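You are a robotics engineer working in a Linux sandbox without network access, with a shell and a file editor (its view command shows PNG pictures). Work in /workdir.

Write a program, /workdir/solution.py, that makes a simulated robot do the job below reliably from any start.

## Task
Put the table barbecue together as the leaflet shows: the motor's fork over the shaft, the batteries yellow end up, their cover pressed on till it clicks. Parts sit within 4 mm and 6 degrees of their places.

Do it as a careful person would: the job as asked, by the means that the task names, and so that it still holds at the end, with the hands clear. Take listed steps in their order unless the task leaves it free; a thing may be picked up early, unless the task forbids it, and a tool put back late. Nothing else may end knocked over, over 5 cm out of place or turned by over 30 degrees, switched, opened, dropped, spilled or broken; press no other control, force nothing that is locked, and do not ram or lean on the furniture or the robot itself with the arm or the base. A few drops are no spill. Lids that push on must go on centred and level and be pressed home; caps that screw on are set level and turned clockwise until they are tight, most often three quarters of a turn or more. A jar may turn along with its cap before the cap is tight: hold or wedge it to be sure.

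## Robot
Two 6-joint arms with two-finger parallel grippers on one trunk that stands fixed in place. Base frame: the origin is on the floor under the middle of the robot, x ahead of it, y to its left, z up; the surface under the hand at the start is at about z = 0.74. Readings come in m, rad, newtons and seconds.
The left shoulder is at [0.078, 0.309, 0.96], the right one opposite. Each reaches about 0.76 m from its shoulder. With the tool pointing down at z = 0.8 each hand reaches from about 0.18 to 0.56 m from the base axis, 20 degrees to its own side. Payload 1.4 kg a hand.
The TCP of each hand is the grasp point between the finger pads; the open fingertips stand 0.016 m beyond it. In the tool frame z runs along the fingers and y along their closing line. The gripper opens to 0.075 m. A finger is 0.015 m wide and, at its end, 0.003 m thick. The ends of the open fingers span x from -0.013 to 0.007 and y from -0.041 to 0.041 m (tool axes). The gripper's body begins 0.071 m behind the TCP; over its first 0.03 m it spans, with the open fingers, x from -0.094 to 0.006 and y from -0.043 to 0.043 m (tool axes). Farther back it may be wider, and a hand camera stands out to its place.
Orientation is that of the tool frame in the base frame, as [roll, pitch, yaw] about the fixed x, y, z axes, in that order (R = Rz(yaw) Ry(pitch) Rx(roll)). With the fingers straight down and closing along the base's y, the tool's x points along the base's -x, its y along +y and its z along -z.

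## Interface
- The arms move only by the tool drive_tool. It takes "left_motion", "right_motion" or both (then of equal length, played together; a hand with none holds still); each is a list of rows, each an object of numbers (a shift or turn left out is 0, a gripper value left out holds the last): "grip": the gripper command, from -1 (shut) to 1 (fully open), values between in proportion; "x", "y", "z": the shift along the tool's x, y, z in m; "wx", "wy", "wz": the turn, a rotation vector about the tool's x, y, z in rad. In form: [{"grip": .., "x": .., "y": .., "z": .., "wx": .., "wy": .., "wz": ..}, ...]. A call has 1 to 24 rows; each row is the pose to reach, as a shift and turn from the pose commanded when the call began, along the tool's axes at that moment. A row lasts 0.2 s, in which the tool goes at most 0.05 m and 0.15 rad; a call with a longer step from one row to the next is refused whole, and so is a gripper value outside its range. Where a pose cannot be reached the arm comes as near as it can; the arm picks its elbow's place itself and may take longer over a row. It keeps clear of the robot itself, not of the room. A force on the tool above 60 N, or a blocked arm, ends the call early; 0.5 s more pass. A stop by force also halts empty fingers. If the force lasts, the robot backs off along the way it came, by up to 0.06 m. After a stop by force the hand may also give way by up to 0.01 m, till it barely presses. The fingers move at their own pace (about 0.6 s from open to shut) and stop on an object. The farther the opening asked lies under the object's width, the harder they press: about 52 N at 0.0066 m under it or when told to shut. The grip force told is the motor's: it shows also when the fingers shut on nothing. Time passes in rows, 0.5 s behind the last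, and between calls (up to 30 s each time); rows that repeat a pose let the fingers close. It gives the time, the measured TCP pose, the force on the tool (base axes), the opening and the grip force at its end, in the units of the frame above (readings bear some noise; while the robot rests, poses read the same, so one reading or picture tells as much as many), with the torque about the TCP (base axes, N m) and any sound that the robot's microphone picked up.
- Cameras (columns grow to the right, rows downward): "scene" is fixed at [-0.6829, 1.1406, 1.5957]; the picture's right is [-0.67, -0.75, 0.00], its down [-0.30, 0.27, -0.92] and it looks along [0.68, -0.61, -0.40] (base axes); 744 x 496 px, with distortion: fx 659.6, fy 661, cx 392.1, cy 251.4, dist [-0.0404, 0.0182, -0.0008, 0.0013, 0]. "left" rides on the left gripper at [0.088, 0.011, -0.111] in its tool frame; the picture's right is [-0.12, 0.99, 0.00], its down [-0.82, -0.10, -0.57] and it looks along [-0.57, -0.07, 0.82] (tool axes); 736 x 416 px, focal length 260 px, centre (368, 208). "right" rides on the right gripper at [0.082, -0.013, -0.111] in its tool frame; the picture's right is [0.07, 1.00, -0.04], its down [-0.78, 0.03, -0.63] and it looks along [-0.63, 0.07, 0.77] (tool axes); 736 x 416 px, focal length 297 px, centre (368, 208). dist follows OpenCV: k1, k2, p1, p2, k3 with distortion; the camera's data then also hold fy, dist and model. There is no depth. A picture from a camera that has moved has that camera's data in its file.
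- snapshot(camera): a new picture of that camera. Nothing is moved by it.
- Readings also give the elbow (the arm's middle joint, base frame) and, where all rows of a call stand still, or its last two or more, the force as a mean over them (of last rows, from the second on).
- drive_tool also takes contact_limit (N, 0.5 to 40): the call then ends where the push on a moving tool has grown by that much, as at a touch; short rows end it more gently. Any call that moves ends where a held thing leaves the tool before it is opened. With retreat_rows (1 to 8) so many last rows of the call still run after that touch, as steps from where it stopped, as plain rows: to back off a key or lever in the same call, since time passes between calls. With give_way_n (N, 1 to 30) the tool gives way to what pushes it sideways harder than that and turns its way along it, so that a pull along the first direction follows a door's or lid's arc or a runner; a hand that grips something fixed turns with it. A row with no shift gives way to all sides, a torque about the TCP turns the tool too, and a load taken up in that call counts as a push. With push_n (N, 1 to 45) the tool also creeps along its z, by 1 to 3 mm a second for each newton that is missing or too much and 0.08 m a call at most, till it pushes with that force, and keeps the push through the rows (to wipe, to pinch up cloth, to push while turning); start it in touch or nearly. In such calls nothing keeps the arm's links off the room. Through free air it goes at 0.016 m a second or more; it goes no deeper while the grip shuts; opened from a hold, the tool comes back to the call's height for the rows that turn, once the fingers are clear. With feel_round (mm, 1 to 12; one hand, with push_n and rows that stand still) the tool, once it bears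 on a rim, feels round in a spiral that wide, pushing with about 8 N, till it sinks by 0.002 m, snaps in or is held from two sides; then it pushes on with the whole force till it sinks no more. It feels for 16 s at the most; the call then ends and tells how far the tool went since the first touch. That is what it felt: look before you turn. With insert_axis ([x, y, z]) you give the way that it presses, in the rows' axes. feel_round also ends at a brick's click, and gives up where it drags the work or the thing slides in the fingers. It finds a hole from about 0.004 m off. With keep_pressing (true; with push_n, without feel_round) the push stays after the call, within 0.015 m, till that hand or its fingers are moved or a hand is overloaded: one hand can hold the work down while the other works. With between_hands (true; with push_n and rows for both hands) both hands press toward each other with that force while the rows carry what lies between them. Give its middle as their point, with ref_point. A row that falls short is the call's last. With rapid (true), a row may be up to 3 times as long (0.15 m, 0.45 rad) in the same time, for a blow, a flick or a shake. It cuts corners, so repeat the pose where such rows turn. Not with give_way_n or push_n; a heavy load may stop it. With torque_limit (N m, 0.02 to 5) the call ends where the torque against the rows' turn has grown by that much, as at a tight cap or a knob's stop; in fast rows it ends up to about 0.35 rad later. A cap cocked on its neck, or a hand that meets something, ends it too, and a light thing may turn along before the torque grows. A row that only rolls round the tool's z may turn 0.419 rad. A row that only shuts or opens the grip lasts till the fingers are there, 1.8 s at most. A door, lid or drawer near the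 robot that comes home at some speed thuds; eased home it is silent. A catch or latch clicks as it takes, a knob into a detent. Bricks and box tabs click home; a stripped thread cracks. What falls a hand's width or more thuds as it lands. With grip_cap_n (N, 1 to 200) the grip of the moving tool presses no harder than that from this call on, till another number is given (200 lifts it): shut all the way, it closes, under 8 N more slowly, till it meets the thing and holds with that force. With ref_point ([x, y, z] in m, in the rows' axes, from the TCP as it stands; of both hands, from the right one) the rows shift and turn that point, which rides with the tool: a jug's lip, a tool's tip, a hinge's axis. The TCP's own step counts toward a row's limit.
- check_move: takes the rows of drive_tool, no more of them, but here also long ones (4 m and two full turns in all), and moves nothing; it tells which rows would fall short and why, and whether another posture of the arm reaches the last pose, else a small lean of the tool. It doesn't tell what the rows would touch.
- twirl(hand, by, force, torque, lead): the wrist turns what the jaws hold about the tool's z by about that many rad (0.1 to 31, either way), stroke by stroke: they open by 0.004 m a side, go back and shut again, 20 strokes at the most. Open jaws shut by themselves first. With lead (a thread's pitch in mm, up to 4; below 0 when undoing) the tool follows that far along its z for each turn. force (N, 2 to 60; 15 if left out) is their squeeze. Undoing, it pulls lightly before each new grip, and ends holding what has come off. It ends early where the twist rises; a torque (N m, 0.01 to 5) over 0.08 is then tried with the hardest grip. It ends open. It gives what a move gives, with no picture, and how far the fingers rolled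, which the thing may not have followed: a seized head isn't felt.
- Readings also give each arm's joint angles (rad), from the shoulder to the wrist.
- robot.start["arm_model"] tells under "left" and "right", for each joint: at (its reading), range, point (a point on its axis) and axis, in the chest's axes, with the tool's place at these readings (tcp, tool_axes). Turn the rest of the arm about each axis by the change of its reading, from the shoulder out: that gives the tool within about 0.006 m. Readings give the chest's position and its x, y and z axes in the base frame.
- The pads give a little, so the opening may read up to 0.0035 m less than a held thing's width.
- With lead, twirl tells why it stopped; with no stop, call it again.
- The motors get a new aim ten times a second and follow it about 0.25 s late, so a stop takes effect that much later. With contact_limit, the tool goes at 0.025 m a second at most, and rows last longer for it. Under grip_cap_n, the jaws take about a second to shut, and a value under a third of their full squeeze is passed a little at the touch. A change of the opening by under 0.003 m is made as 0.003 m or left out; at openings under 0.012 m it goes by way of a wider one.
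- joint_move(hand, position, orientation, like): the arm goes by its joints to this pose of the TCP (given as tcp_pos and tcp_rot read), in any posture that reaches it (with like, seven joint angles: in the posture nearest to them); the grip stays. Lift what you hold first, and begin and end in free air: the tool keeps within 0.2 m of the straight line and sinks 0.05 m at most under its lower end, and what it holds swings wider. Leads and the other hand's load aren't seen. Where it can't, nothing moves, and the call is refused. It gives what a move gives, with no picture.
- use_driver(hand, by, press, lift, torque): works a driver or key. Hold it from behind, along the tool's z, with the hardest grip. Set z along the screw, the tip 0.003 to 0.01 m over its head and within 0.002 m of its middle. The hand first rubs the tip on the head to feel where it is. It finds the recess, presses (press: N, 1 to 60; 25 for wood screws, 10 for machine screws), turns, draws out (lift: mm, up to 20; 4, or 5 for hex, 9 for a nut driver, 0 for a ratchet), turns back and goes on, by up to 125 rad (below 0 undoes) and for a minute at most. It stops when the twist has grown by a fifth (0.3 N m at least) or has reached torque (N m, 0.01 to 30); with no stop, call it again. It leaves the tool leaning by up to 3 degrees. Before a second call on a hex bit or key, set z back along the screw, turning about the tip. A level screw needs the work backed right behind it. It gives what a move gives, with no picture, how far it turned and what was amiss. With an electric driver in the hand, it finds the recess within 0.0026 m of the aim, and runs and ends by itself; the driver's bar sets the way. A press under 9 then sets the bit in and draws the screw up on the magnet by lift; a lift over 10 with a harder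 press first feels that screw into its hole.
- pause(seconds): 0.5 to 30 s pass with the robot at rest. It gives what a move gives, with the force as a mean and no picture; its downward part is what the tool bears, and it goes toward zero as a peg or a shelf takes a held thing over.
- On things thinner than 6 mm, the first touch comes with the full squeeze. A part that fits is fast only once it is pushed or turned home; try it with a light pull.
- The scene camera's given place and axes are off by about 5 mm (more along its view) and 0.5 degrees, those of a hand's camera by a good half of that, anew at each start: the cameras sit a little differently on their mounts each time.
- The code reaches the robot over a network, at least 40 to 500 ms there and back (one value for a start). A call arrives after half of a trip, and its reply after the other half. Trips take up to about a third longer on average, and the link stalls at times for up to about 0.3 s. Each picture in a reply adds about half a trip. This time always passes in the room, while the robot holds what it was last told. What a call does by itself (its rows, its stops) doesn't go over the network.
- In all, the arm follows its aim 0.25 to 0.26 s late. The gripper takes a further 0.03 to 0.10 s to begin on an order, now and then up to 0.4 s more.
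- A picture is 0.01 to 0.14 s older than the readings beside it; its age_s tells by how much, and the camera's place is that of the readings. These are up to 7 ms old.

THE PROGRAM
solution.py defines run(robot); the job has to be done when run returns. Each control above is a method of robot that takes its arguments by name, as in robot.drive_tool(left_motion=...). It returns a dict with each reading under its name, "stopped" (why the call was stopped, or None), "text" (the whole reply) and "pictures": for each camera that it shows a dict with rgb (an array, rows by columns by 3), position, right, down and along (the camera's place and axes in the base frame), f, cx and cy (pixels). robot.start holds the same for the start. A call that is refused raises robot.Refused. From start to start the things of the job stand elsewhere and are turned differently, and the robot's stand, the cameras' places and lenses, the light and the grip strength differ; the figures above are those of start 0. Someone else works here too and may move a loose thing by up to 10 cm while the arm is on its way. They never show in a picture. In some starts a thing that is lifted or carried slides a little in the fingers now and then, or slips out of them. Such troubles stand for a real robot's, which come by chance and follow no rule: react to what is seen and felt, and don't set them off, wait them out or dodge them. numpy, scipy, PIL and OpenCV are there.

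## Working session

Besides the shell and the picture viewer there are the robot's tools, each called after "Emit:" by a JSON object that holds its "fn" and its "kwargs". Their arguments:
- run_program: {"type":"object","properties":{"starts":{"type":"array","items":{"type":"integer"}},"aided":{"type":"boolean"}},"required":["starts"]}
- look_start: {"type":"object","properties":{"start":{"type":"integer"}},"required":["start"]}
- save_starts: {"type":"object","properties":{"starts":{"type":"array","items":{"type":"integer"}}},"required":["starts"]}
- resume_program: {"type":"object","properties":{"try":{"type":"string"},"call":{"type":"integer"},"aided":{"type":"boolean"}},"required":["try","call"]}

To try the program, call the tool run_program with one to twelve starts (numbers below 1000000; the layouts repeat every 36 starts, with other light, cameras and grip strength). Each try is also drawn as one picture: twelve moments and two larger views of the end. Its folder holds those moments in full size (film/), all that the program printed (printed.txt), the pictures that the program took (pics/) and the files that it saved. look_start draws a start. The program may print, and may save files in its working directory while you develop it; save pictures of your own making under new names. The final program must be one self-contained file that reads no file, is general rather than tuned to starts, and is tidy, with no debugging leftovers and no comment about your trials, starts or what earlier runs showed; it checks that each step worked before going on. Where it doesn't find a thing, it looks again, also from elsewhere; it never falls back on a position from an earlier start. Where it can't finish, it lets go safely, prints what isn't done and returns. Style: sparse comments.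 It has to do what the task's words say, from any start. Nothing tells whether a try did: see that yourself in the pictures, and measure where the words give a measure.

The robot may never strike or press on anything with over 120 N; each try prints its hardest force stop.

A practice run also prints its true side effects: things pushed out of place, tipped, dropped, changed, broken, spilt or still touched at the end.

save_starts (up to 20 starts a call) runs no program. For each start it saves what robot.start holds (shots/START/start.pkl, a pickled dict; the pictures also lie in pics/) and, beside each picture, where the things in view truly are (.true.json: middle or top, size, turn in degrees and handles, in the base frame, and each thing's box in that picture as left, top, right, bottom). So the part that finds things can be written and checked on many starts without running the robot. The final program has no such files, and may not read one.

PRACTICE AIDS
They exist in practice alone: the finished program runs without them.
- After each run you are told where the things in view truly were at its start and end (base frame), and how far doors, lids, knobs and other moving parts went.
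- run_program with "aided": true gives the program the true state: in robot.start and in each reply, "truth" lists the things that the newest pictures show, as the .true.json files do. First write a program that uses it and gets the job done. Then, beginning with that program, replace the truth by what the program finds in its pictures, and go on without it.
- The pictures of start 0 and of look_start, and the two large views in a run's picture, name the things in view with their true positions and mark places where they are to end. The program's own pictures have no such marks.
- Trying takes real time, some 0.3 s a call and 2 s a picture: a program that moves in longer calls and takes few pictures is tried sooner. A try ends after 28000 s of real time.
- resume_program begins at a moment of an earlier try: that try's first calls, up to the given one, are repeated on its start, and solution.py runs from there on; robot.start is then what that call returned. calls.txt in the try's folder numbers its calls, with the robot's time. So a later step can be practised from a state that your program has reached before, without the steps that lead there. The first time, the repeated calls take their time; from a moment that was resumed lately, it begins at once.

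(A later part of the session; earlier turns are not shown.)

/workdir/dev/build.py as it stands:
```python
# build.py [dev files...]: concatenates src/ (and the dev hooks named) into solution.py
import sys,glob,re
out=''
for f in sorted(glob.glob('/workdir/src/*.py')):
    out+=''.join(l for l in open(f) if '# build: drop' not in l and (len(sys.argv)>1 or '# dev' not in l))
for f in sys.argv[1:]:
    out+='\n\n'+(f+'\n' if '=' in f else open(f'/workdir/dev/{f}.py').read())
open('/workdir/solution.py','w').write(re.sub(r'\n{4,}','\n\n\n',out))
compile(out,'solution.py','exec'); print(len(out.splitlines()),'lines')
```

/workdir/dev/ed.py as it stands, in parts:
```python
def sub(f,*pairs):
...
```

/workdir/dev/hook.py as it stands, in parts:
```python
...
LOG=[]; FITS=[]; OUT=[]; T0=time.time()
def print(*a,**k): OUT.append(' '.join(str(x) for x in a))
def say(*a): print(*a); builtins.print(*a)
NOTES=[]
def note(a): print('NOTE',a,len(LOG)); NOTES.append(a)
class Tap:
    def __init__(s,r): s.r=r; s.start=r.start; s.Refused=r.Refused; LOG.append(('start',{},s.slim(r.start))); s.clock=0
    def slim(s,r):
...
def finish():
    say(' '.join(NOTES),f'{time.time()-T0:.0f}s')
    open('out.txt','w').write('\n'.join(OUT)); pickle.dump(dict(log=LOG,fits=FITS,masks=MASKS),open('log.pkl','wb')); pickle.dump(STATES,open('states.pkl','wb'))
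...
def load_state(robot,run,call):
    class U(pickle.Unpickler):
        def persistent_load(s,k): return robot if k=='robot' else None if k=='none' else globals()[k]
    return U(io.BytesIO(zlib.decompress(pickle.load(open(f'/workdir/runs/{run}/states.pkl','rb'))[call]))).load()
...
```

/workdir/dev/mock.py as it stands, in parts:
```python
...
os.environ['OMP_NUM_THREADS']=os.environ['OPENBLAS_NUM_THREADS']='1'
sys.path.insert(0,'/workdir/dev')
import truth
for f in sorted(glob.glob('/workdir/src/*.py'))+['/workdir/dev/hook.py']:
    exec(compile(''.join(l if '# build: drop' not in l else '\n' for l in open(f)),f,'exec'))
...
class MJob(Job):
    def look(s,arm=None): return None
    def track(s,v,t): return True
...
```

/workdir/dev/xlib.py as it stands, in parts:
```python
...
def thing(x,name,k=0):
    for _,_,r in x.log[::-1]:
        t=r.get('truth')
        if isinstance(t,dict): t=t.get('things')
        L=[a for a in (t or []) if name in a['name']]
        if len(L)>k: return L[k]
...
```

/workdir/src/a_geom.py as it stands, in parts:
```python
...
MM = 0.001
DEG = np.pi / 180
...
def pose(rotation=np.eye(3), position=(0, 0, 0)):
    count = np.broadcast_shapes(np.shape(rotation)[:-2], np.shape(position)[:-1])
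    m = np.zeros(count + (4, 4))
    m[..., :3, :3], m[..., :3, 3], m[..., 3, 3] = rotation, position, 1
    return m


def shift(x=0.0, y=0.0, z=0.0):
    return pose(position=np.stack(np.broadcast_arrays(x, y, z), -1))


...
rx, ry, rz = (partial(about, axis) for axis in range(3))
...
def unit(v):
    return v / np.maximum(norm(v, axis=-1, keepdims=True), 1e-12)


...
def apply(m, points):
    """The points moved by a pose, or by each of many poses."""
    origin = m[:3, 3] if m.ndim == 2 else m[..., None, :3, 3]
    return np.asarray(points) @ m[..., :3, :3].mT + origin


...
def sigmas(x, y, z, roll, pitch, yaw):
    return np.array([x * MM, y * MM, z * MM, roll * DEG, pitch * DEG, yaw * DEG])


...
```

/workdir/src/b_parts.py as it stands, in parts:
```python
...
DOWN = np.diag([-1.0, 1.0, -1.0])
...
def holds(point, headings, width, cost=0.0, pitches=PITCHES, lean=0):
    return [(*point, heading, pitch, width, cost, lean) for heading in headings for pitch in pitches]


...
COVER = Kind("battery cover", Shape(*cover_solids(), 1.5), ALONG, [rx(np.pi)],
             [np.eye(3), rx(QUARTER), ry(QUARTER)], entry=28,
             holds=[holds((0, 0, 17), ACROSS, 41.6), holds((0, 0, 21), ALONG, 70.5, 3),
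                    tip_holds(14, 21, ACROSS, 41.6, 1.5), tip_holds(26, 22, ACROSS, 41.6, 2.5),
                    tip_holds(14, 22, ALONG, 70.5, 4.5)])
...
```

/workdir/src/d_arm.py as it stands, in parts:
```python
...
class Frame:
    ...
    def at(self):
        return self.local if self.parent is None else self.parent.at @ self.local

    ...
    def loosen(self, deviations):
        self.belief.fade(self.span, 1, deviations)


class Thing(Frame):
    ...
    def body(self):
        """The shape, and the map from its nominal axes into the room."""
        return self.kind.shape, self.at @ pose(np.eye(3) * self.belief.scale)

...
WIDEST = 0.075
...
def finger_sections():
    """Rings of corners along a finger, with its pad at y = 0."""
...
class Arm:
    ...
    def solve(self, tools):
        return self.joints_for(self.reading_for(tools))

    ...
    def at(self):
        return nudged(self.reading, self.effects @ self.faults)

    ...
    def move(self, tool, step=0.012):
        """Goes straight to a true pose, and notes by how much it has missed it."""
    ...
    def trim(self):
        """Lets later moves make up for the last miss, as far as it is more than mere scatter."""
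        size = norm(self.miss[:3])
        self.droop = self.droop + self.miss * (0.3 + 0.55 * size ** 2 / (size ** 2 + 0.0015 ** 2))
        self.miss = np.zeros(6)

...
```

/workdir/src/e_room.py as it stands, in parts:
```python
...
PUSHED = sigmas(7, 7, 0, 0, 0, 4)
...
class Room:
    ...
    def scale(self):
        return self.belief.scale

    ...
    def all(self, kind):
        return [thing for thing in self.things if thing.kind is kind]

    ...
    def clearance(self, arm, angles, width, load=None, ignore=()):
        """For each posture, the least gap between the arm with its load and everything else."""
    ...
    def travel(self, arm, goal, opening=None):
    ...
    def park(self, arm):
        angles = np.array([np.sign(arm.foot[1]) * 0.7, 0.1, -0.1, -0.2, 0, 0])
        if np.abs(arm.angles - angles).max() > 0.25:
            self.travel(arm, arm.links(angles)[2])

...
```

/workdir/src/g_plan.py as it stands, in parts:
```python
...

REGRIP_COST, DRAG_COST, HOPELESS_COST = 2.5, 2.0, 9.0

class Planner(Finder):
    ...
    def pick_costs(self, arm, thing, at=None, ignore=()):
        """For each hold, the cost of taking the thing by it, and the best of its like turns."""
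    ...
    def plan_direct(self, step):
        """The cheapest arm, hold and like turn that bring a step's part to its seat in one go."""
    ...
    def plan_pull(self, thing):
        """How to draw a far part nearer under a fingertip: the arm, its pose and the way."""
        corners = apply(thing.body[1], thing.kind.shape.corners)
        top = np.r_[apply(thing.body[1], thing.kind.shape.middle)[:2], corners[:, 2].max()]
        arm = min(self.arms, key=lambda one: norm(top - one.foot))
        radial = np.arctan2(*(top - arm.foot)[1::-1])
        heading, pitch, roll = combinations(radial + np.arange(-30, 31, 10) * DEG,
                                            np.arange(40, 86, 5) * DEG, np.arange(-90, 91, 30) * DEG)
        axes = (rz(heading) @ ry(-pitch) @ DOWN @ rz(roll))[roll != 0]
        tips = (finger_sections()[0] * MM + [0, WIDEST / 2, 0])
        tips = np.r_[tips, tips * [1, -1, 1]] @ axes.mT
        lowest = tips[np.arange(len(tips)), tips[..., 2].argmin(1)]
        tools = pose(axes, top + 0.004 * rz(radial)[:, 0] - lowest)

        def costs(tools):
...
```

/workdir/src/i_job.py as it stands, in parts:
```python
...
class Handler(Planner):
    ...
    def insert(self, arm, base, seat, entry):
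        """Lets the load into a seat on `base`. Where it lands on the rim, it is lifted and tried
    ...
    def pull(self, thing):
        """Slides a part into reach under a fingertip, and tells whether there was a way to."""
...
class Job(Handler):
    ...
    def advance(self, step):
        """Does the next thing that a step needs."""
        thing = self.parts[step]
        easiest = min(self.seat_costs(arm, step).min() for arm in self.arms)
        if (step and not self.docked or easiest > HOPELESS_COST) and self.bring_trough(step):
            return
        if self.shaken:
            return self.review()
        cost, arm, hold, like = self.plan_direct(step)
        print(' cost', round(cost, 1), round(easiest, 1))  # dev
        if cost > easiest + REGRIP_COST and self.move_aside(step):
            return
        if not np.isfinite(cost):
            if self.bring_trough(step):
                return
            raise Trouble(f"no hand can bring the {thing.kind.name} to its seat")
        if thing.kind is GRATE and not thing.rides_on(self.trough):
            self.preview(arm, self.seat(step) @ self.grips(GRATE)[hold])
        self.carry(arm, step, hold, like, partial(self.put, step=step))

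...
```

```bash
cd /workdir && cat > dev/r4.py <<'E'
def run(robot):
    tap=Tap(robot)
    try:
        job=load_state(tap,'020_start27',31); arm=job.arms[0]; t=job.all(COVER)[0]; job.park(job.arms[1]); M=sigmas(1,1,1,1,1,1)
        def pos(): return np.array([x['centre'] for x in LOG[-1][2]['truth'] if 'cover' in x['name']][0])
        for i,(pitch,roll,depth,side) in enumerate([(65,-90,4,0),(75,-90,4,1),(65,-90,8,-1),(65,90,4,1),(65,-60,4,-1),(60,-40,4,1),(55,-90,4,-1),(65,-90,1.5,1),(55,-15,4,-1),(80,-90,4,1)]):
            top=apply(t.body[1],[0,0,.0287]); radial=np.arctan2(*(top-arm.foot)[1::-1])
            axes=rz(radial)@ry(-pitch*DEG)@DOWN@rz(roll*DEG); tips=finger_sections()[0]*MM+[0,WIDEST/2,0]; tips=np.r_[tips,tips*[1,-1,1]]@axes.T
            tool=pose(axes,top+.004*rz(radial)[:,0]-tips[tips[:,2].argmin()]); touch=inv(t.at)@tool
            a,sp=arm.solve(tool); g=job.clearance(arm,a,WIDEST,ignore=[t])
            if sp<.02 or g<.006: say(pitch,roll,'skip',round(sp,2),round(g,3)); continue
            job.travel(arm,shift(z=.012)@tool,WIDEST); t.loosen(PUSHED); job.track(job.look(arm),t); arm.trim()
            arm.move(shift(z=.008)@t.at@touch); arm.trim()
            P=shift(z=-depth*MM)@t.at@touch; arm.move(P,.003); p0=pos(); m0=arm.miss/M; f0=arm.force
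            way=-.014*rz(radial+side*1.3)[:,0]; arm.move(shift(*way)@P,.005); d=pos()-p0
            say(pitch,roll,depth,'moved',round(d@unit(way)/MM),m0[2].round(1),(arm.miss/M)[2].round(1),f0[2],arm.force[2])
            t.local=inv(job.table.at)@shift(*d[:2])@t.at
            arm.move(shift(z=.02)@arm.aim,.008)
    except Exception: say(traceback.format_exc()[-700:])
    finish()
E
python dev/build.py hook r4
```

```text
2479 lines
```

Emit:
{"fn": "resume_program", "kwargs": {"try": "020_start27", "call": 31, "aided": true}}

```text
start 27: the program ran to its end; ended at 86 s after 21 calls; force stops 0; side effects: none; picture: runs/021_start27/film.png
truly, at the start (base frame, m): barbecue trough middle [0.468, 0.145, 0.829], turned -88.0 degrees; charcoal grate middle [0.276, 0.157, 0.776], turned -88.0 degrees; notched spit rest middle [0.419, -0.16, 0.785], turned -2.0 degrees; notched spit rest middle [0.42, -0.121, 0.785], turned -2.0 degrees; brass worm shaft middle [0.349, -0.235, 0.77], turned -177.0 degrees; red spit motor middle [0.34, -0.005, 0.781], turned -20.0 degrees; blue battery middle [0.472, -0.351, 0.773], turned 179.0 degrees; blue battery middle [0.62, 0.219, 0.773], turned -142.0 degrees; cogged spit middle [0.333, 0.587, 0.772], turned -85.0 degrees; cogged spit middle [0.337, 0.541, 0.772], turned -85.0 degrees; cogged spit middle [0.341, 0.497, 0.772], turned -85.0 degrees; cogged spit middle [0.345, 0.451, 0.772], turned -85.0 degrees; cogged spit middle [0.349, 0.406, 0.772], turned -85.0 degrees; cogged spit middle [0.353, 0.36, 0.772], turned -85.0 degrees; red cog guard middle [0.789, -0.221, 0.761], turned 11.0 degrees; battery cover middle [0.748, 0.085, 0.763], turned -23.0 degrees
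truly, at the end (base frame, m): barbecue trough middle [0.468, 0.145, 0.829], turned -88.0 degrees; charcoal grate middle [0.276, 0.157, 0.776], turned -88.0 degrees; notched spit rest middle [0.419, -0.16, 0.785], turned -2.0 degrees; notched spit rest middle [0.42, -0.121, 0.785], turned -2.0 degrees; brass worm shaft middle [0.349, -0.235, 0.77], turned -177.0 degrees; red spit motor middle [0.34, -0.005, 0.781], turned -20.0 degrees; blue battery middle [0.472, -0.351, 0.773], turned 179.0 degrees; blue battery middle [0.62, 0.219, 0.773], turned -142.0 degrees; cogged spit middle [0.333, 0.587, 0.772], turned -85.0 degrees; cogged spit middle [0.337, 0.541, 0.772], turned -85.0 degrees; cogged spit middle [0.341, 0.497, 0.772], turned -85.0 degrees; cogged spit middle [0.345, 0.451, 0.772], turned -85.0 degrees; cogged spit middle [0.349, 0.406, 0.772], turned -85.0 degrees; cogged spit middle [0.353, 0.36, 0.772], turned -85.0 degrees; red cog guard middle [0.789, -0.221, 0.761], turned 11.0 degrees; battery cover middle [0.745, 0.085, 0.763], turned -23.0 degrees
65 -90 4 moved 2 5.7 6.5 2.9 -1.1
75 -90 skip 0.27 -0.016
65 -90 8 moved 1 11.1 10.0 2.0 0.9
65 90 skip 0.18 -0.006
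65 -60 skip 0.13 -0.001
60 -40 skip 0.02 -0.007
55 -90 skip -0.01 0.028
65 -90 1.5 moved 2 3.3 3.3 3.0 2.2
55 -15 skip -0.09 0.011
80 -90 skip 0.31 -0.025
 71s
```

```bash
cd /workdir && cat > /tmp/e.py <<'E'
import sys; sys.path.insert(0,'/workdir/dev')
from ed import sub
sub('src/i_job.py','''        cost, arm, hold, like = self.plan_direct(step)
''','''        taking = min((self.pick_costs(arm, thing)[0] + thing.kind.holds.costs).min() for arm in self.arms)
        if taking > PULL_COST + 2 * len(thing.tried) and self.pull(thing):
            return
        cost, arm, hold, like = self.plan_direct(step)
''')
sub('src/g_plan.py','REGRIP_COST, DRAG_COST, HOPELESS_COST = 2.5, 2.0, 9.0','REGRIP_COST, DRAG_COST, PULL_COST, HOPELESS_COST = 2.5, 2.0, 4.6, 9.0',
'''        radial = np.arctan2(*(top - arm.foot)[1::-1])
''','''        if thing.parent is not self.table or norm(top - arm.foot) < 0.66:
            return None
        radial = np.arctan2(*(top - arm.foot)[1::-1])
''')
sub('dev/hook.py','''def note(a): print('NOTE',a,len(LOG)); NOTES.append(a)''','''def note(a):
    print('NOTE',a,len(LOG))
    if len(a)<3 or a not in NOTES[-1:]: NOTES.append(a)''')
E
python /tmp/e.py; python dev/build.py hook r0; (nohup python dev/mock.py all > /tmp/mall 2>&1 &)
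```

```text
2471 lines
```

Emit:
{"fn": "run_program", "kwargs": {"starts": [27,18,6,1], "aided": true}}

```text
start 27: the program ran to its end; ended at 1339 s after 812 calls; force stops 0; side effects: none; picture: runs/022_start27/film.png
truly, at the start (base frame, m): barbecue trough middle [0.468, 0.145, 0.829], turned -88.0 degrees; charcoal grate middle [0.276, 0.157, 0.776], turned -88.0 degrees; notched spit rest middle [0.419, -0.16, 0.785], turned -2.0 degrees; notched spit rest middle [0.42, -0.121, 0.785], turned -2.0 degrees; brass worm shaft middle [0.349, -0.235, 0.77], turned -177.0 degrees; red spit motor middle [0.34, -0.005, 0.781], turned -20.0 degrees; blue battery middle [0.472, -0.351, 0.773], turned 179.0 degrees; blue battery middle [0.62, 0.219, 0.773], turned -142.0 degrees; cogged spit middle [0.333, 0.587, 0.772], turned -85.0 degrees; cogged spit middle [0.337, 0.541, 0.772], turned -85.0 degrees; cogged spit middle [0.341, 0.497, 0.772], turned -85.0 degrees; cogged spit middle [0.345, 0.451, 0.772], turned -85.0 degrees; cogged spit middle [0.349, 0.406, 0.772], turned -85.0 degrees; cogged spit middle [0.353, 0.36, 0.772], turned -85.0 degrees; red cog guard middle [0.789, -0.221, 0.761], turned 11.0 degrees; battery cover middle [0.748, 0.085, 0.763], turned -23.0 degrees
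truly, at the end (base frame, m): barbecue trough middle [0.37, 0.095, 0.829], turned -139.0 degrees; charcoal grate middle [0.374, 0.128, 0.824], turned -139.0 degrees; notched spit rest middle [0.421, 0.072, 0.862], turned 41.0 degrees; notched spit rest middle [0.325, 0.183, 0.862], turned 41.0 degrees; brass worm shaft middle [0.437, 0.057, 0.858], turned -139.0 degrees; red spit motor middle [0.32, -0.043, 0.852], turned -139.0 degrees; cogged spit middle [0.421, 0.217, 0.88], turned -140.0 degrees; cogged spit middle [0.392, 0.192, 0.88], turned -139.0 degrees; cogged spit middle [0.364, 0.167, 0.88], turned -139.0 degrees; cogged spit middle [0.335, 0.142, 0.88], turned -139.0 degrees; cogged spit middle [0.307, 0.118, 0.88], turned -139.0 degrees; cogged spit middle [0.279, 0.094, 0.88], turned -139.0 degrees; red cog guard middle [0.447, 0.044, 0.91], turned 41.0 degrees; battery cover middle [0.316, -0.046, 0.892], turned 41.0 degrees; spit rack middle [0.38, 0.477, 0.762], turned -85.0 degrees; shaft block middle [0.349, -0.234, 0.76], turned -87.0 degrees
grate:l3@10 aside motor:l2@0 drag:l8/8>-142 ? [the grate does not sit well #119] grate:l13@0 rest:r38@30 rest:l39@40 shaft:r81@20 motor:l2@0 battery:l16@30 battery:r68@0 pullbattery cover[-0.3  1.3 -0.8 -1.6  0.1  1.6][-0.07  0.05 -0.  ] slid12.0 pullbattery cover[-0.3  1.4 -0.8 -1.6  0.1  1.6][-0.07  0.06 -0.  ] slid12.0 pullbattery cover[-0.3  1.3 -0.8 -1.6  0.1  1.6][-0.07  0.06 -0.  ] slid12.0 pullbattery cover[-0.3  1.3 -0.8 -1.6  0.1  1.6][-0.07  0.06 -0.  ] slid12.0 pullbattery cover[-0.3  1.3 -0.8 -1.6  0.1  1.6][-0.07  0.05 -0.  ] slid12.0 pullbattery cover[-0.3  1.3 -0.8 -1.6  0.1  1.6][-0.07  0.05 -0.  ] slid12.0 pullbattery cover[-0.3  1.3 -0.7 -1.6  0.1  1.6][-0.07  0.05 -0.  ] slid12.0 pullbattery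 cover[-0.3  1.3 -0.7 -1.6  0.1  1.6][-0.07  0.05 -0.  ] slid12.0 pullbattery cover[-0.3  1.3 -0.7 -1.6  0.1  1.6][-0.05  0.08 -0.  ] slid12.0 aside cover:l91@52 [the left arm was stopped #462] back aside cover:l91@52 [the left arm was stopped #485] back pullbattery cover[-0.3  1.3 -0.7 -1.6  0.1  1.6][-0.05  0.07 -0.  ] slid12.0 pullbattery cover[-0.3  1.3 -0.6 -1.8  0.1  1.6][-0.07  0.05 -0.  ] slid12.0 aside cover:l91@52 cover:l3@10 x x press22! spit:l2@0 pullcog guard[ 0.1  1.4 -0.6 -1.9  0.3  1.7][-0.09 -0.01 -0.  ] guard:r128@47 The barbecue is put together. 1992s

start 18: the program ran to its end; ended at 782 s after 323 calls; force stops 0; side effects: none; picture: runs/022_start18/film.png
truly, at the start (base frame, m): barbecue trough middle [0.644, 0.153, 0.818], turned 2.0 degrees; charcoal grate middle [0.406, 0.189, 0.765], turned -86.0 degrees; notched spit rest middle [0.461, -0.148, 0.774], turned 21.0 degrees; notched spit rest middle [0.446, -0.109, 0.774], turned 21.0 degrees; brass worm shaft middle [0.471, -0.22, 0.759], turned -163.0 degrees; red spit motor middle [0.409, -0.003, 0.77], turned 42.0 degrees; blue battery middle [0.607, -0.054, 0.762], turned -34.0 degrees; blue battery middle [0.572, -0.033, 0.762], turned -94.0 degrees; cogged spit middle [0.377, 0.581, 0.761], turned -77.0 degrees; cogged spit middle [0.387, 0.537, 0.761], turned -77.0 degrees; cogged spit middle [0.397, 0.492, 0.761], turned -77.0 degrees; cogged spit middle [0.407, 0.449, 0.761], turned -77.0 degrees; cogged spit middle [0.417, 0.405, 0.761], turned -77.0 degrees; cogged spit middle [0.427, 0.36, 0.761], turned -77.0 degrees; red cog guard middle [0.568, -0.336, 0.75], turned 153.0 degrees; battery cover middle [0.727, -0.035, 0.752], turned -111.0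 degrees
truly, at the end (base frame, m): barbecue trough middle [0.43, 0.087, 0.818], turned -166.0 degrees; charcoal grate middle [0.448, 0.114, 0.813], turned -166.0 degrees; notched spit rest middle [0.629, -0.177, 0.74], turned 60.0 degrees; notched spit rest middle [0.465, 0.043, 0.851], turned 14.0 degrees; brass worm shaft middle [0.471, -0.22, 0.759], turned -163.0 degrees; cogged spit middle [0.377, 0.581, 0.761], turned -77.0 degrees; cogged spit middle [0.387, 0.537, 0.761], turned -77.0 degrees; cogged spit middle [0.397, 0.492, 0.761], turned -77.0 degrees; cogged spit middle [0.407, 0.449, 0.761], turned -77.0 degrees; cogged spit middle [0.417, 0.405, 0.761], turned -77.0 degrees; cogged spit middle [0.427, 0.36, 0.761], turned -77.0 degrees; red cog guard middle [0.568, -0.336, 0.75], turned 153.0 degrees; battery cover middle [0.727, -0.035, 0.752], turned -111.0 degrees; spit rack middle [0.438, 0.479, 0.751], turned -77.0 degrees; shaft block middle [0.472, -0.22, 0.749], turned -73.0 degrees
grate:l6@40 c c drag:l15/22>-179 aside motor:l14@10 drag:l10/10>-163 drag:l4/4>-175 drag:l3/3>-165 grate:l14@10 c rest:r38@30 rest:r42@56 [the spit rest is not where it should be #247] rest:r62@47 [the spit rest has moved #258] rest:r62@47 [the spit rest is not where it should be #261] aside rest:r28@40 [the spit rest is not where it should be #285] found[-495  263    0    0    0   30] [no hand can bring the spit rest to its seat #322] Not done: spit rest, worm shaft, motor, battery, battery, battery cover, spit, spit, spit, spit, spit, spit, cog guard, the cover's click. 1588s

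start 6: the program ran to its end; ended at 455 s after 234 calls; force stops 0; side effects: none; picture: runs/022_start6/film.png
truly, at the start (base frame, m): barbecue trough middle [0.611, 0.019, 0.814], turned -94.0 degrees; charcoal grate middle [0.376, 0.017, 0.759], turned -78.0 degrees; notched spit rest middle [0.442, -0.272, 0.768], turned -12.0 degrees; notched spit rest middle [0.451, -0.23, 0.768], turned -12.0 degrees; brass worm shaft middle [0.469, -0.362, 0.753], turned -177.0 degrees; red spit motor middle [0.651, -0.267, 0.764], turned 51.0 degrees; blue battery middle [0.497, -0.519, 0.755], turned 80.0 degrees; blue battery middle [0.612, -0.511, 0.755], turned 69.0 degrees; cogged spit middle [0.511, 0.504, 0.755], turned -96.0 degrees; cogged spit middle [0.506, 0.458, 0.755], turned -96.0 degrees; cogged spit middle [0.501, 0.41, 0.755], turned -96.0 degrees; cogged spit middle [0.496, 0.363, 0.755], turned -96.0 degrees; cogged spit middle [0.491, 0.316, 0.755], turned -96.0 degrees; cogged spit middle [0.486, 0.269, 0.755], turned -96.0 degrees; red cog guard middle [0.495, -0.455, 0.744], turned 11.0 degrees; battery cover middle [0.753, -0.301, 0.746], turned -140.0 degrees
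truly, at the end (base frame, m): barbecue trough middle [0.433, -0.001, 0.814], turned -161.0 degrees; charcoal grate middle [0.449, 0.029, 0.808], turned -161.0 degrees; notched spit rest middle [0.474, -0.042, 0.849], turned 19.0 degrees; notched spit rest middle [0.426, 0.101, 0.849], turned 19.0 degrees; brass worm shaft middle [0.469, -0.068, 0.85], turned -161.0 degrees; red spit motor middle [0.651, -0.267, 0.764], turned 51.0 degrees; blue battery middle [0.497, -0.519, 0.755], turned 80.0 degrees; blue battery middle [0.612, -0.511, 0.755], turned 69.0 degrees; cogged spit middle [0.511, 0.504, 0.755], turned -96.0 degrees; cogged spit middle [0.506, 0.458, 0.755], turned -96.0 degrees; cogged spit middle [0.501, 0.41, 0.755], turned -96.0 degrees; cogged spit middle [0.496, 0.363, 0.755], turned -96.0 degrees; cogged spit middle [0.491, 0.316, 0.755], turned -96.0 degrees; cogged spit middle [0.486, 0.269, 0.755], turned -96.0 degrees; red cog guard middle [0.495, -0.455, 0.744], turned 11.0 degrees; battery cover middle [0.753, -0.301, 0.746], turned -140.0 degrees
grate:l28@40 c drag:l10/10>-167 grate:l15@20 rest:r37@20 rest:r38@30 slid4.5 x shaft:r80@10 slid3.0 slid12.0 ? [the worm shaft does not sit well #234] [no hand can bring the worm shaft to its seat #234] Not done: worm shaft, motor, battery, battery, battery cover, spit, spit, spit, spit, spit, spit, cog guard, the cover's click. 1161s

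start 1: the program ran to its end; ended at 465 s after 174 calls; force stops 0; side effects: none; picture: runs/022_start1/film.png
truly, at the start (base frame, m): barbecue trough middle [0.52, -0.13, 0.828], turned -92.0 degrees; charcoal grate middle [0.335, -0.045, 0.776], turned -91.0 degrees; notched spit rest middle [0.4, -0.375, 0.785], turned 3.0 degrees; notched spit rest middle [0.398, -0.335, 0.785], turned 3.0 degrees; brass worm shaft middle [0.424, -0.458, 0.77], turned 177.0 degrees; red spit motor middle [0.338, -0.251, 0.781], turned -10.0 degrees; blue battery middle [0.49, -0.602, 0.773], turned 59.0 degrees; blue battery middle [0.73, -0.351, 0.773], turned -60.0 degrees; cogged spit middle [0.445, 0.409, 0.772], turned -81.0 degrees; cogged spit middle [0.452, 0.366, 0.772], turned -81.0 degrees; cogged spit middle [0.459, 0.322, 0.772], turned -81.0 degrees; cogged spit middle [0.466, 0.278, 0.772], turned -81.0 degrees; cogged spit middle [0.473, 0.234, 0.772], turned -81.0 degrees; cogged spit middle [0.479, 0.19, 0.772], turned -81.0 degrees; red cog guard middle [0.48, -0.533, 0.761], turned 0.0 degrees; battery cover middle [0.631, -0.396, 0.763], turned -53.0 degrees
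truly, at the end (base frame, m): barbecue trough middle [0.408, -0.037, 0.828], turned -127.0 degrees; charcoal grate middle [0.405, 0.0, 0.822], turned -128.0 degrees; notched spit rest middle [0.4, -0.375, 0.785], turned 3.0 degrees; notched spit rest middle [0.398, -0.335, 0.785], turned 3.0 degrees; brass worm shaft middle [0.424, -0.458, 0.77], turned 177.0 degrees; red spit motor middle [0.338, -0.251, 0.781], turned -10.0 degrees; blue battery middle [0.49, -0.602, 0.773], turned 59.0 degrees; blue battery middle [0.73, -0.351, 0.773], turned -60.0 degrees; cogged spit middle [0.445, 0.409, 0.772], turned -81.0 degrees; cogged spit middle [0.452, 0.366, 0.772], turned -81.0 degrees; cogged spit middle [0.459, 0.322, 0.772], turned -81.0 degrees; cogged spit middle [0.466, 0.278, 0.772], turned -81.0 degrees; cogged spit middle [0.473, 0.234, 0.772], turned -81.0 degrees; cogged spit middle [0.479, 0.19, 0.772], turned -81.0 degrees; red cog guard middle [0.48, -0.533, 0.761], turned 0.0 degrees; battery cover middle [0.631, -0.396, 0.763], turned -53.0 degrees
grate:r15@20 drag:r7/7>-129 ? [the grate does not sit well #98] grate:r14@10 [the grate is not where it should be #112] found[  98  175   72   -7  -34 -133] grate:l26@20 [the grate is not where it should be #132] found[254  91 -62   0  45 152] [no hand can bring the grate to its seat #174] Not done: grate, spit rest, spit rest, worm shaft, motor, battery, battery, battery cover, spit, spit, spit, spit, spit, spit, cog guard, the cover's click. 779s
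```

```bash
cd /workdir; cat > dev/o.sh <<'E'
#!/bin/bash
# o.sh RUN pattern before after: log excerpt, with runs of like fits folded
grep -m1 -B${3:-20} -A${4:-3} -- "$2" /workdir/runs/$1/out.txt | awk '/^ +fit/{k=$4 $5 $6; sub(/[0-9.]+\/[0-9]+$/,"",k); sub(/ scale.*/,""); gsub(/ +/," "); if(k==last){pp=p;p=$0;next} if(pp)print pp; if(p)print p; pp="";p=$0;last=k;next} {if(/slide/){p="";pp=""} if(pp)print pp; if(p)print p; p="";pp="";last=""; gsub(/ +/," "); print substr($0,1,130)}'
E
chmod +x dev/o.sh; dev/o.sh 022_start1 "#112" 62 0; dev/o.sh 022_start6 "#234" 118 0 | grep -v "down\|trough"
```

```text
 fit 132 pic 78 trough 0.75/1975 d [-0.5 0.4 -0.3 -0.1 0. 0.1]
 fit 133 pic 78 trough 0.75/1975 d [-0.5 0.4 -0.3 -0.1 0. 0.1]
 width 0.0028 miss [-0.55 0.44 0.35 0.48 -0.28 -0.23]
 fit 134 pic 88 trough 0.69/1674 d [ 2.8 0.4 -0. -0.1 0. -0.3]
 fit 135 pic 88 trough 0.69/1674 d [ 2.8 0.4 -0. -0.1 0. -0.3]
STATE 88
 fit 136 pic 91 trough 0.71/2346 d [ 0.4 0.5 0.1 0. 0. -0.1]
 fit 137 pic 91 trough 0.71/2357 d [ 0.5 0.6 0.1 0. 0. -0.1]
 fit 138 pic 93 trough 0.70/2922 d [-0.7 1.3 -0.1 -0. 0.1 0.2]
 fit 139 pic 93 trough 0.70/2923 d [-0.7 1.3 -0.1 -0. 0.1 0.2]
 fit 140 pic 91 trough 0.71/2356 d [ 0.4 -0.2 0. -0. -0. -0.2]
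 fit 141 pic 91 trough 0.71/2356 d [ 0.4 -0.2 0. -0. -0. -0.2]
 fit 142 pic 91 grate 0.56/1682 d [-1.2 4.6 0.8 0.1 -0.1 -0.3]
 fit 143 pic 91 grate 0.56/1696 d [-1.1 4.2 1.2 -0. -0.2 -0.3]
 fit 144 pic 93 trough 0.71/2927 d [-0.5 0.8 -0.1 0. 0.1 0.2]
 fit 145 pic 93 trough 0.70/2923 d [-0.5 0.8 -0.1 0. 0.1 0.2]
 fit 146 pic 93 grate 0.37/1775 d [-0.2 0.9 -0.1 -0.1 -0.1 0.1]
 fit 147 pic 93 grate 0.38/1814 d [-0.2 1. -0.1 -0.3 -0.2 0.1]
 end grate [True, True] [-3.6 -3.2 0.2 0.1 0. -0.2]
NOTE ? 94
 fit 148 pic 95 trough 0.76/2247 d [-0.9 0.5 -0. 0.1 0.1 0.1]
 fit 149 pic 95 trough 0.76/2243 d [-0.9 0.5 -0. 0.1 0.1 0.1]
 fit 150 pic 95 grate 0.57/2178 d [-0.3 2.5 -0.3 0. 0.1 -0.1]
 fit 151 pic 95 grate 0.57/2175 d [-0.3 2.5 -0.2 -0. 0.1 -0.1]
 fit 152 pic 97 trough 0.70/3278 d [ 1.3 -0.6 0.9 0. 0.1 -0.3]
 fit 153 pic 97 trough 0.70/3277 d [ 1.3 -0.6 0.8 0. 0.1 -0.3]
 fit 154 pic 97 grate 0.50/2718 d [ 0.4 -0.5 0.5 0.1 -0.1 -0.2]
 fit 155 pic 97 grate 0.50/2766 d [ 0.5 -0.5 0.5 0.1 -0.2 -0.2]
 end grate [True, True] [-3.7 -3.4 0.1 -0. 0.1 -0.1]
 fit 156 pic 95 grate 0.57/2200 d [-1. 0.8 -0.4 0.1 0.1 0.2]
NOTE [the grate does not sit well #98] 98
STATE 97
 fit 157 pic 99 trough 0.71/2379 d [ 0.7 -1.2 -0.1 -0. -0. -0.1]
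 fit 158 pic 99 trough 0.71/2377 d [ 0.7 -1.2 -0.1 -0. 0. -0.1]
 fit 159 pic 101 trough 0.70/2956 d [-0.7 0.6 -0. -0. 0. 0.2]
 fit 160 pic 101 trough 0.70/2956 d [-0.7 0.6 -0. -0. 0. 0.2]
STATE 101
 cost 0.1 0.1
NOTE grate:r14@10 102
 fit 161 pic 104 trough 0.72/1045 d [-1. 0.1 -0.3 -0.1 0.1 0.1]
 fit 162 pic 104 trough 0.72/1043 d [-1. 0.1 -0.3 -0.1 0.1 0.2]
 fit 163 pic 104 grate 0.56/1890 d [ 0.1 0.1 0.1 -0.1 0. -0.1]
 fit 164 pic 104 grate 0.55/2025 d [-0. 0.1 0.3 -0.5 -0.3 -0.2]
 fit 165 pic 107 trough 0.77/1278 d [-0.1 -0.5 -0.1 -0.1 -0. -0. ]
 fit 166 pic 107 trough 0.77/1278 d [-0.1 -0.6 -0.1 -0.1 -0. -0. ]
 fit 167 pic 107 grate 0.57/1907 d [ 0.1 -0.2 -0.1 0.1 -0. -0. ]
 fit 168 pic 107 grate 0.57/1924 d [ 0.1 0.2 -0.4 0.2 -1. -0.3]
 width 0.0109 miss [-0.49 -0.16 0.82 0.02 -0.15 0.03]
 offset [-0.75 -0.36 0.74 -0.16 -0.01 0.06]
 slide [719. 704. 497. 431. 423. 381. -4. -22. -19.]
 fit 178 pic 110 grate 0.61/1975 d [ 0.3 0.7 0.4 0.2 -0.1 -0.1]
 fit 179 pic 110 grate 0.61/1974 d [ 0.3 0.7 0.4 0.2 -0.1 -0.1]
 !! 111 drive_tool {'stopped in row 5 (right hand)': 'the held thing left the tool; the commanded pose is now the measured one'}
NOTE [the grate is not where it should be #112] 112
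 slide [266. 245. 222. 214. 97. 88. 75. 25. 32.]
 fit 360 pic 198 spit rest 0.60/769 d [-0.1 0.1 0.1 -0. 0.1 0. ]
 fit 361 pic 198 spit rest 0.60/770 d [-0.2 0.1 0.2 0. 0.1 0. ]
 lowered [-0.7 0.4 1. -0.3 0.1 0.1]
 fit 364 pic 203 spit rest 0.57/957 d [-0.3 0. 0.3 -0.2 -0.1 0.1]
 fit 365 pic 203 spit rest 0.65/969 d [-0.9 1.8 0.6 2.5 0.7 0.2]
 end spit rest [True] [-0.2 -1.4 0.6 -2.6 0.1 0.2]
STATE 203
 cost 0.1 0.1
NOTE shaft:r80@10 204
 fit 366 pic 205 cradle of the shaft 0.77/868 d [-1.1 2.1 -0.8 0.2 0. 0.2]
 fit 367 pic 205 cradle of the shaft 0.77/868 d [-1.1 2.1 -0.8 0.2 -0. 0.2]
 fit 368 pic 205 worm shaft 0.66/497 d [-0.3 -0.4 -0.1 -0. -0. 0.6]
 fit 369 pic 205 worm shaft 0.67/498 d [-0.6 -0.2 -0.7 0. -0.1 0.6]
 fit 370 pic 208 cradle of the shaft 0.79/878 d [-0.1 1.6 -0.3 0.1 -0.1 0.1]
 fit 371 pic 208 cradle of the shaft 0.79/877 d [-0.1 1.6 -0.3 0.1 -0.1 0.1]
 fit 372 pic 208 worm shaft 0.59/559 d [-0. 0.3 0.2 -0. -0. 0.1]
 fit 373 pic 208 worm shaft 0.60/560 d [-0.2 0.1 1.2 -0. 0. 0.2]
 width 0.0129 miss [-0.04 0.93 0.19 0. -0.09 0.07]
 offset [-0.06 -0.72 -0.08 -0.09 0.07 0.09]
 slide [ 96. 106. 119. 111. 43. 54. 24. 21. 21.]
NOTE slid3.0 212
 fit 383 pic 211 worm shaft 0.50/410 d [-0.1 0.7 1. 0. -0.2 -0.1]
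 fit 384 pic 211 worm shaft 0.57/406 d [-0.1 0.4 2.7 -0.1 1.3 0.5]
STATE 212
 slide [53. 44. 60. 59. 67. 65. 72. 76. 85.]
NOTE slid12.0 215
 fit 396 pic 214 worm shaft 0.44/429 d [-0.6 1.5 0.3 0.5 -1.2 -0.2]
 fit 397 pic 214 worm shaft 0.47/428 d [-0.7 1.4 0.7 0.8 -2. -0.4]
 over [-0. -0.] [-1.57 1. 22.72 0.13 0.34 -0.16] miss [ 1.63 -0.56 -0.32 -0.01 -0.36 -0.16] [-4.5 -1.5 -2.9]
 slide [108. 106. 94. 67. 45. 23. 23. 4. -6.]
 fit 409 pic 216 worm shaft 0.50/432 d [-0.3 0.7 0.5 0.4 -1.2 -0.2]
 fit 410 pic 216 worm shaft 0.51/433 d [-0.5 0.6 0.9 0.6 -1.8 -0.3]
 over [-0. -0.] [-0.44 -0.06 18.39 0.26 0.35 0.08] miss [ 0.16 0.26 0.31 -0.13 -0.41 0.06] [-4.1 -2.9 -4.1]
 over [-0. -0.] [-0.54 0.27 14.71 0.23 0.02 0.07] miss [ 0.57 0.01 0.5 -0.21 -0.09 0.05] [-0.4 0.6 -2.7]
 slide [ 89. 89. 84. 84. 75. 56. 25. -7. -20.]
 fit 422 pic 223 worm shaft 0.45/434 d [-0.1 0.3 -0. 0.2 -0.5 -0.2]
 fit 423 pic 223 worm shaft 0.46/438 d [-0.1 0.4 -0.3 0.3 -0.8 -0.2]
 lowered [ 1.3 0. 0.4 0.3 0.4 -0. ]
 fit 426 pic 228 worm shaft 0.48/513 d [ 0.1 -0.1 -0.3 0. 0. -0.3]
 fit 427 pic 228 worm shaft 0.56/496 d [-0.8 0.3 -5. -0.4 1.1 -0.1]
 end worm shaft [True] [ 1.9 -0.4 -4.4 0. -1.3 -0.1]
NOTE ? 229
 fit 430 pic 231 worm shaft 0.55/753 d [ 0.8 4.9 1.6 -0.2 0.4 -1.6]
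 fit 431 pic 231 worm shaft 0.60/729 d [-3.1 4.1 1.3 -0.6 1.7 -0.4]
 fit 434 pic 233 worm shaft 0.51/258 d [-0.3 2. -1.8 -0.2 0.7 0.7]
 fit 435 pic 233 worm shaft 0.49/256 d [-0.3 2.1 -2. -0.2 0.8 0.8]
 end worm shaft [True, True] [ 2.5 -6.4 -0.3 -0. -2.5 0.3]
 fit 436 pic 231 worm shaft 0.63/720 d [-0.7 0.7 0.2 0.1 -0. 0.1]
NOTE [the worm shaft does not sit well #234] 234
```

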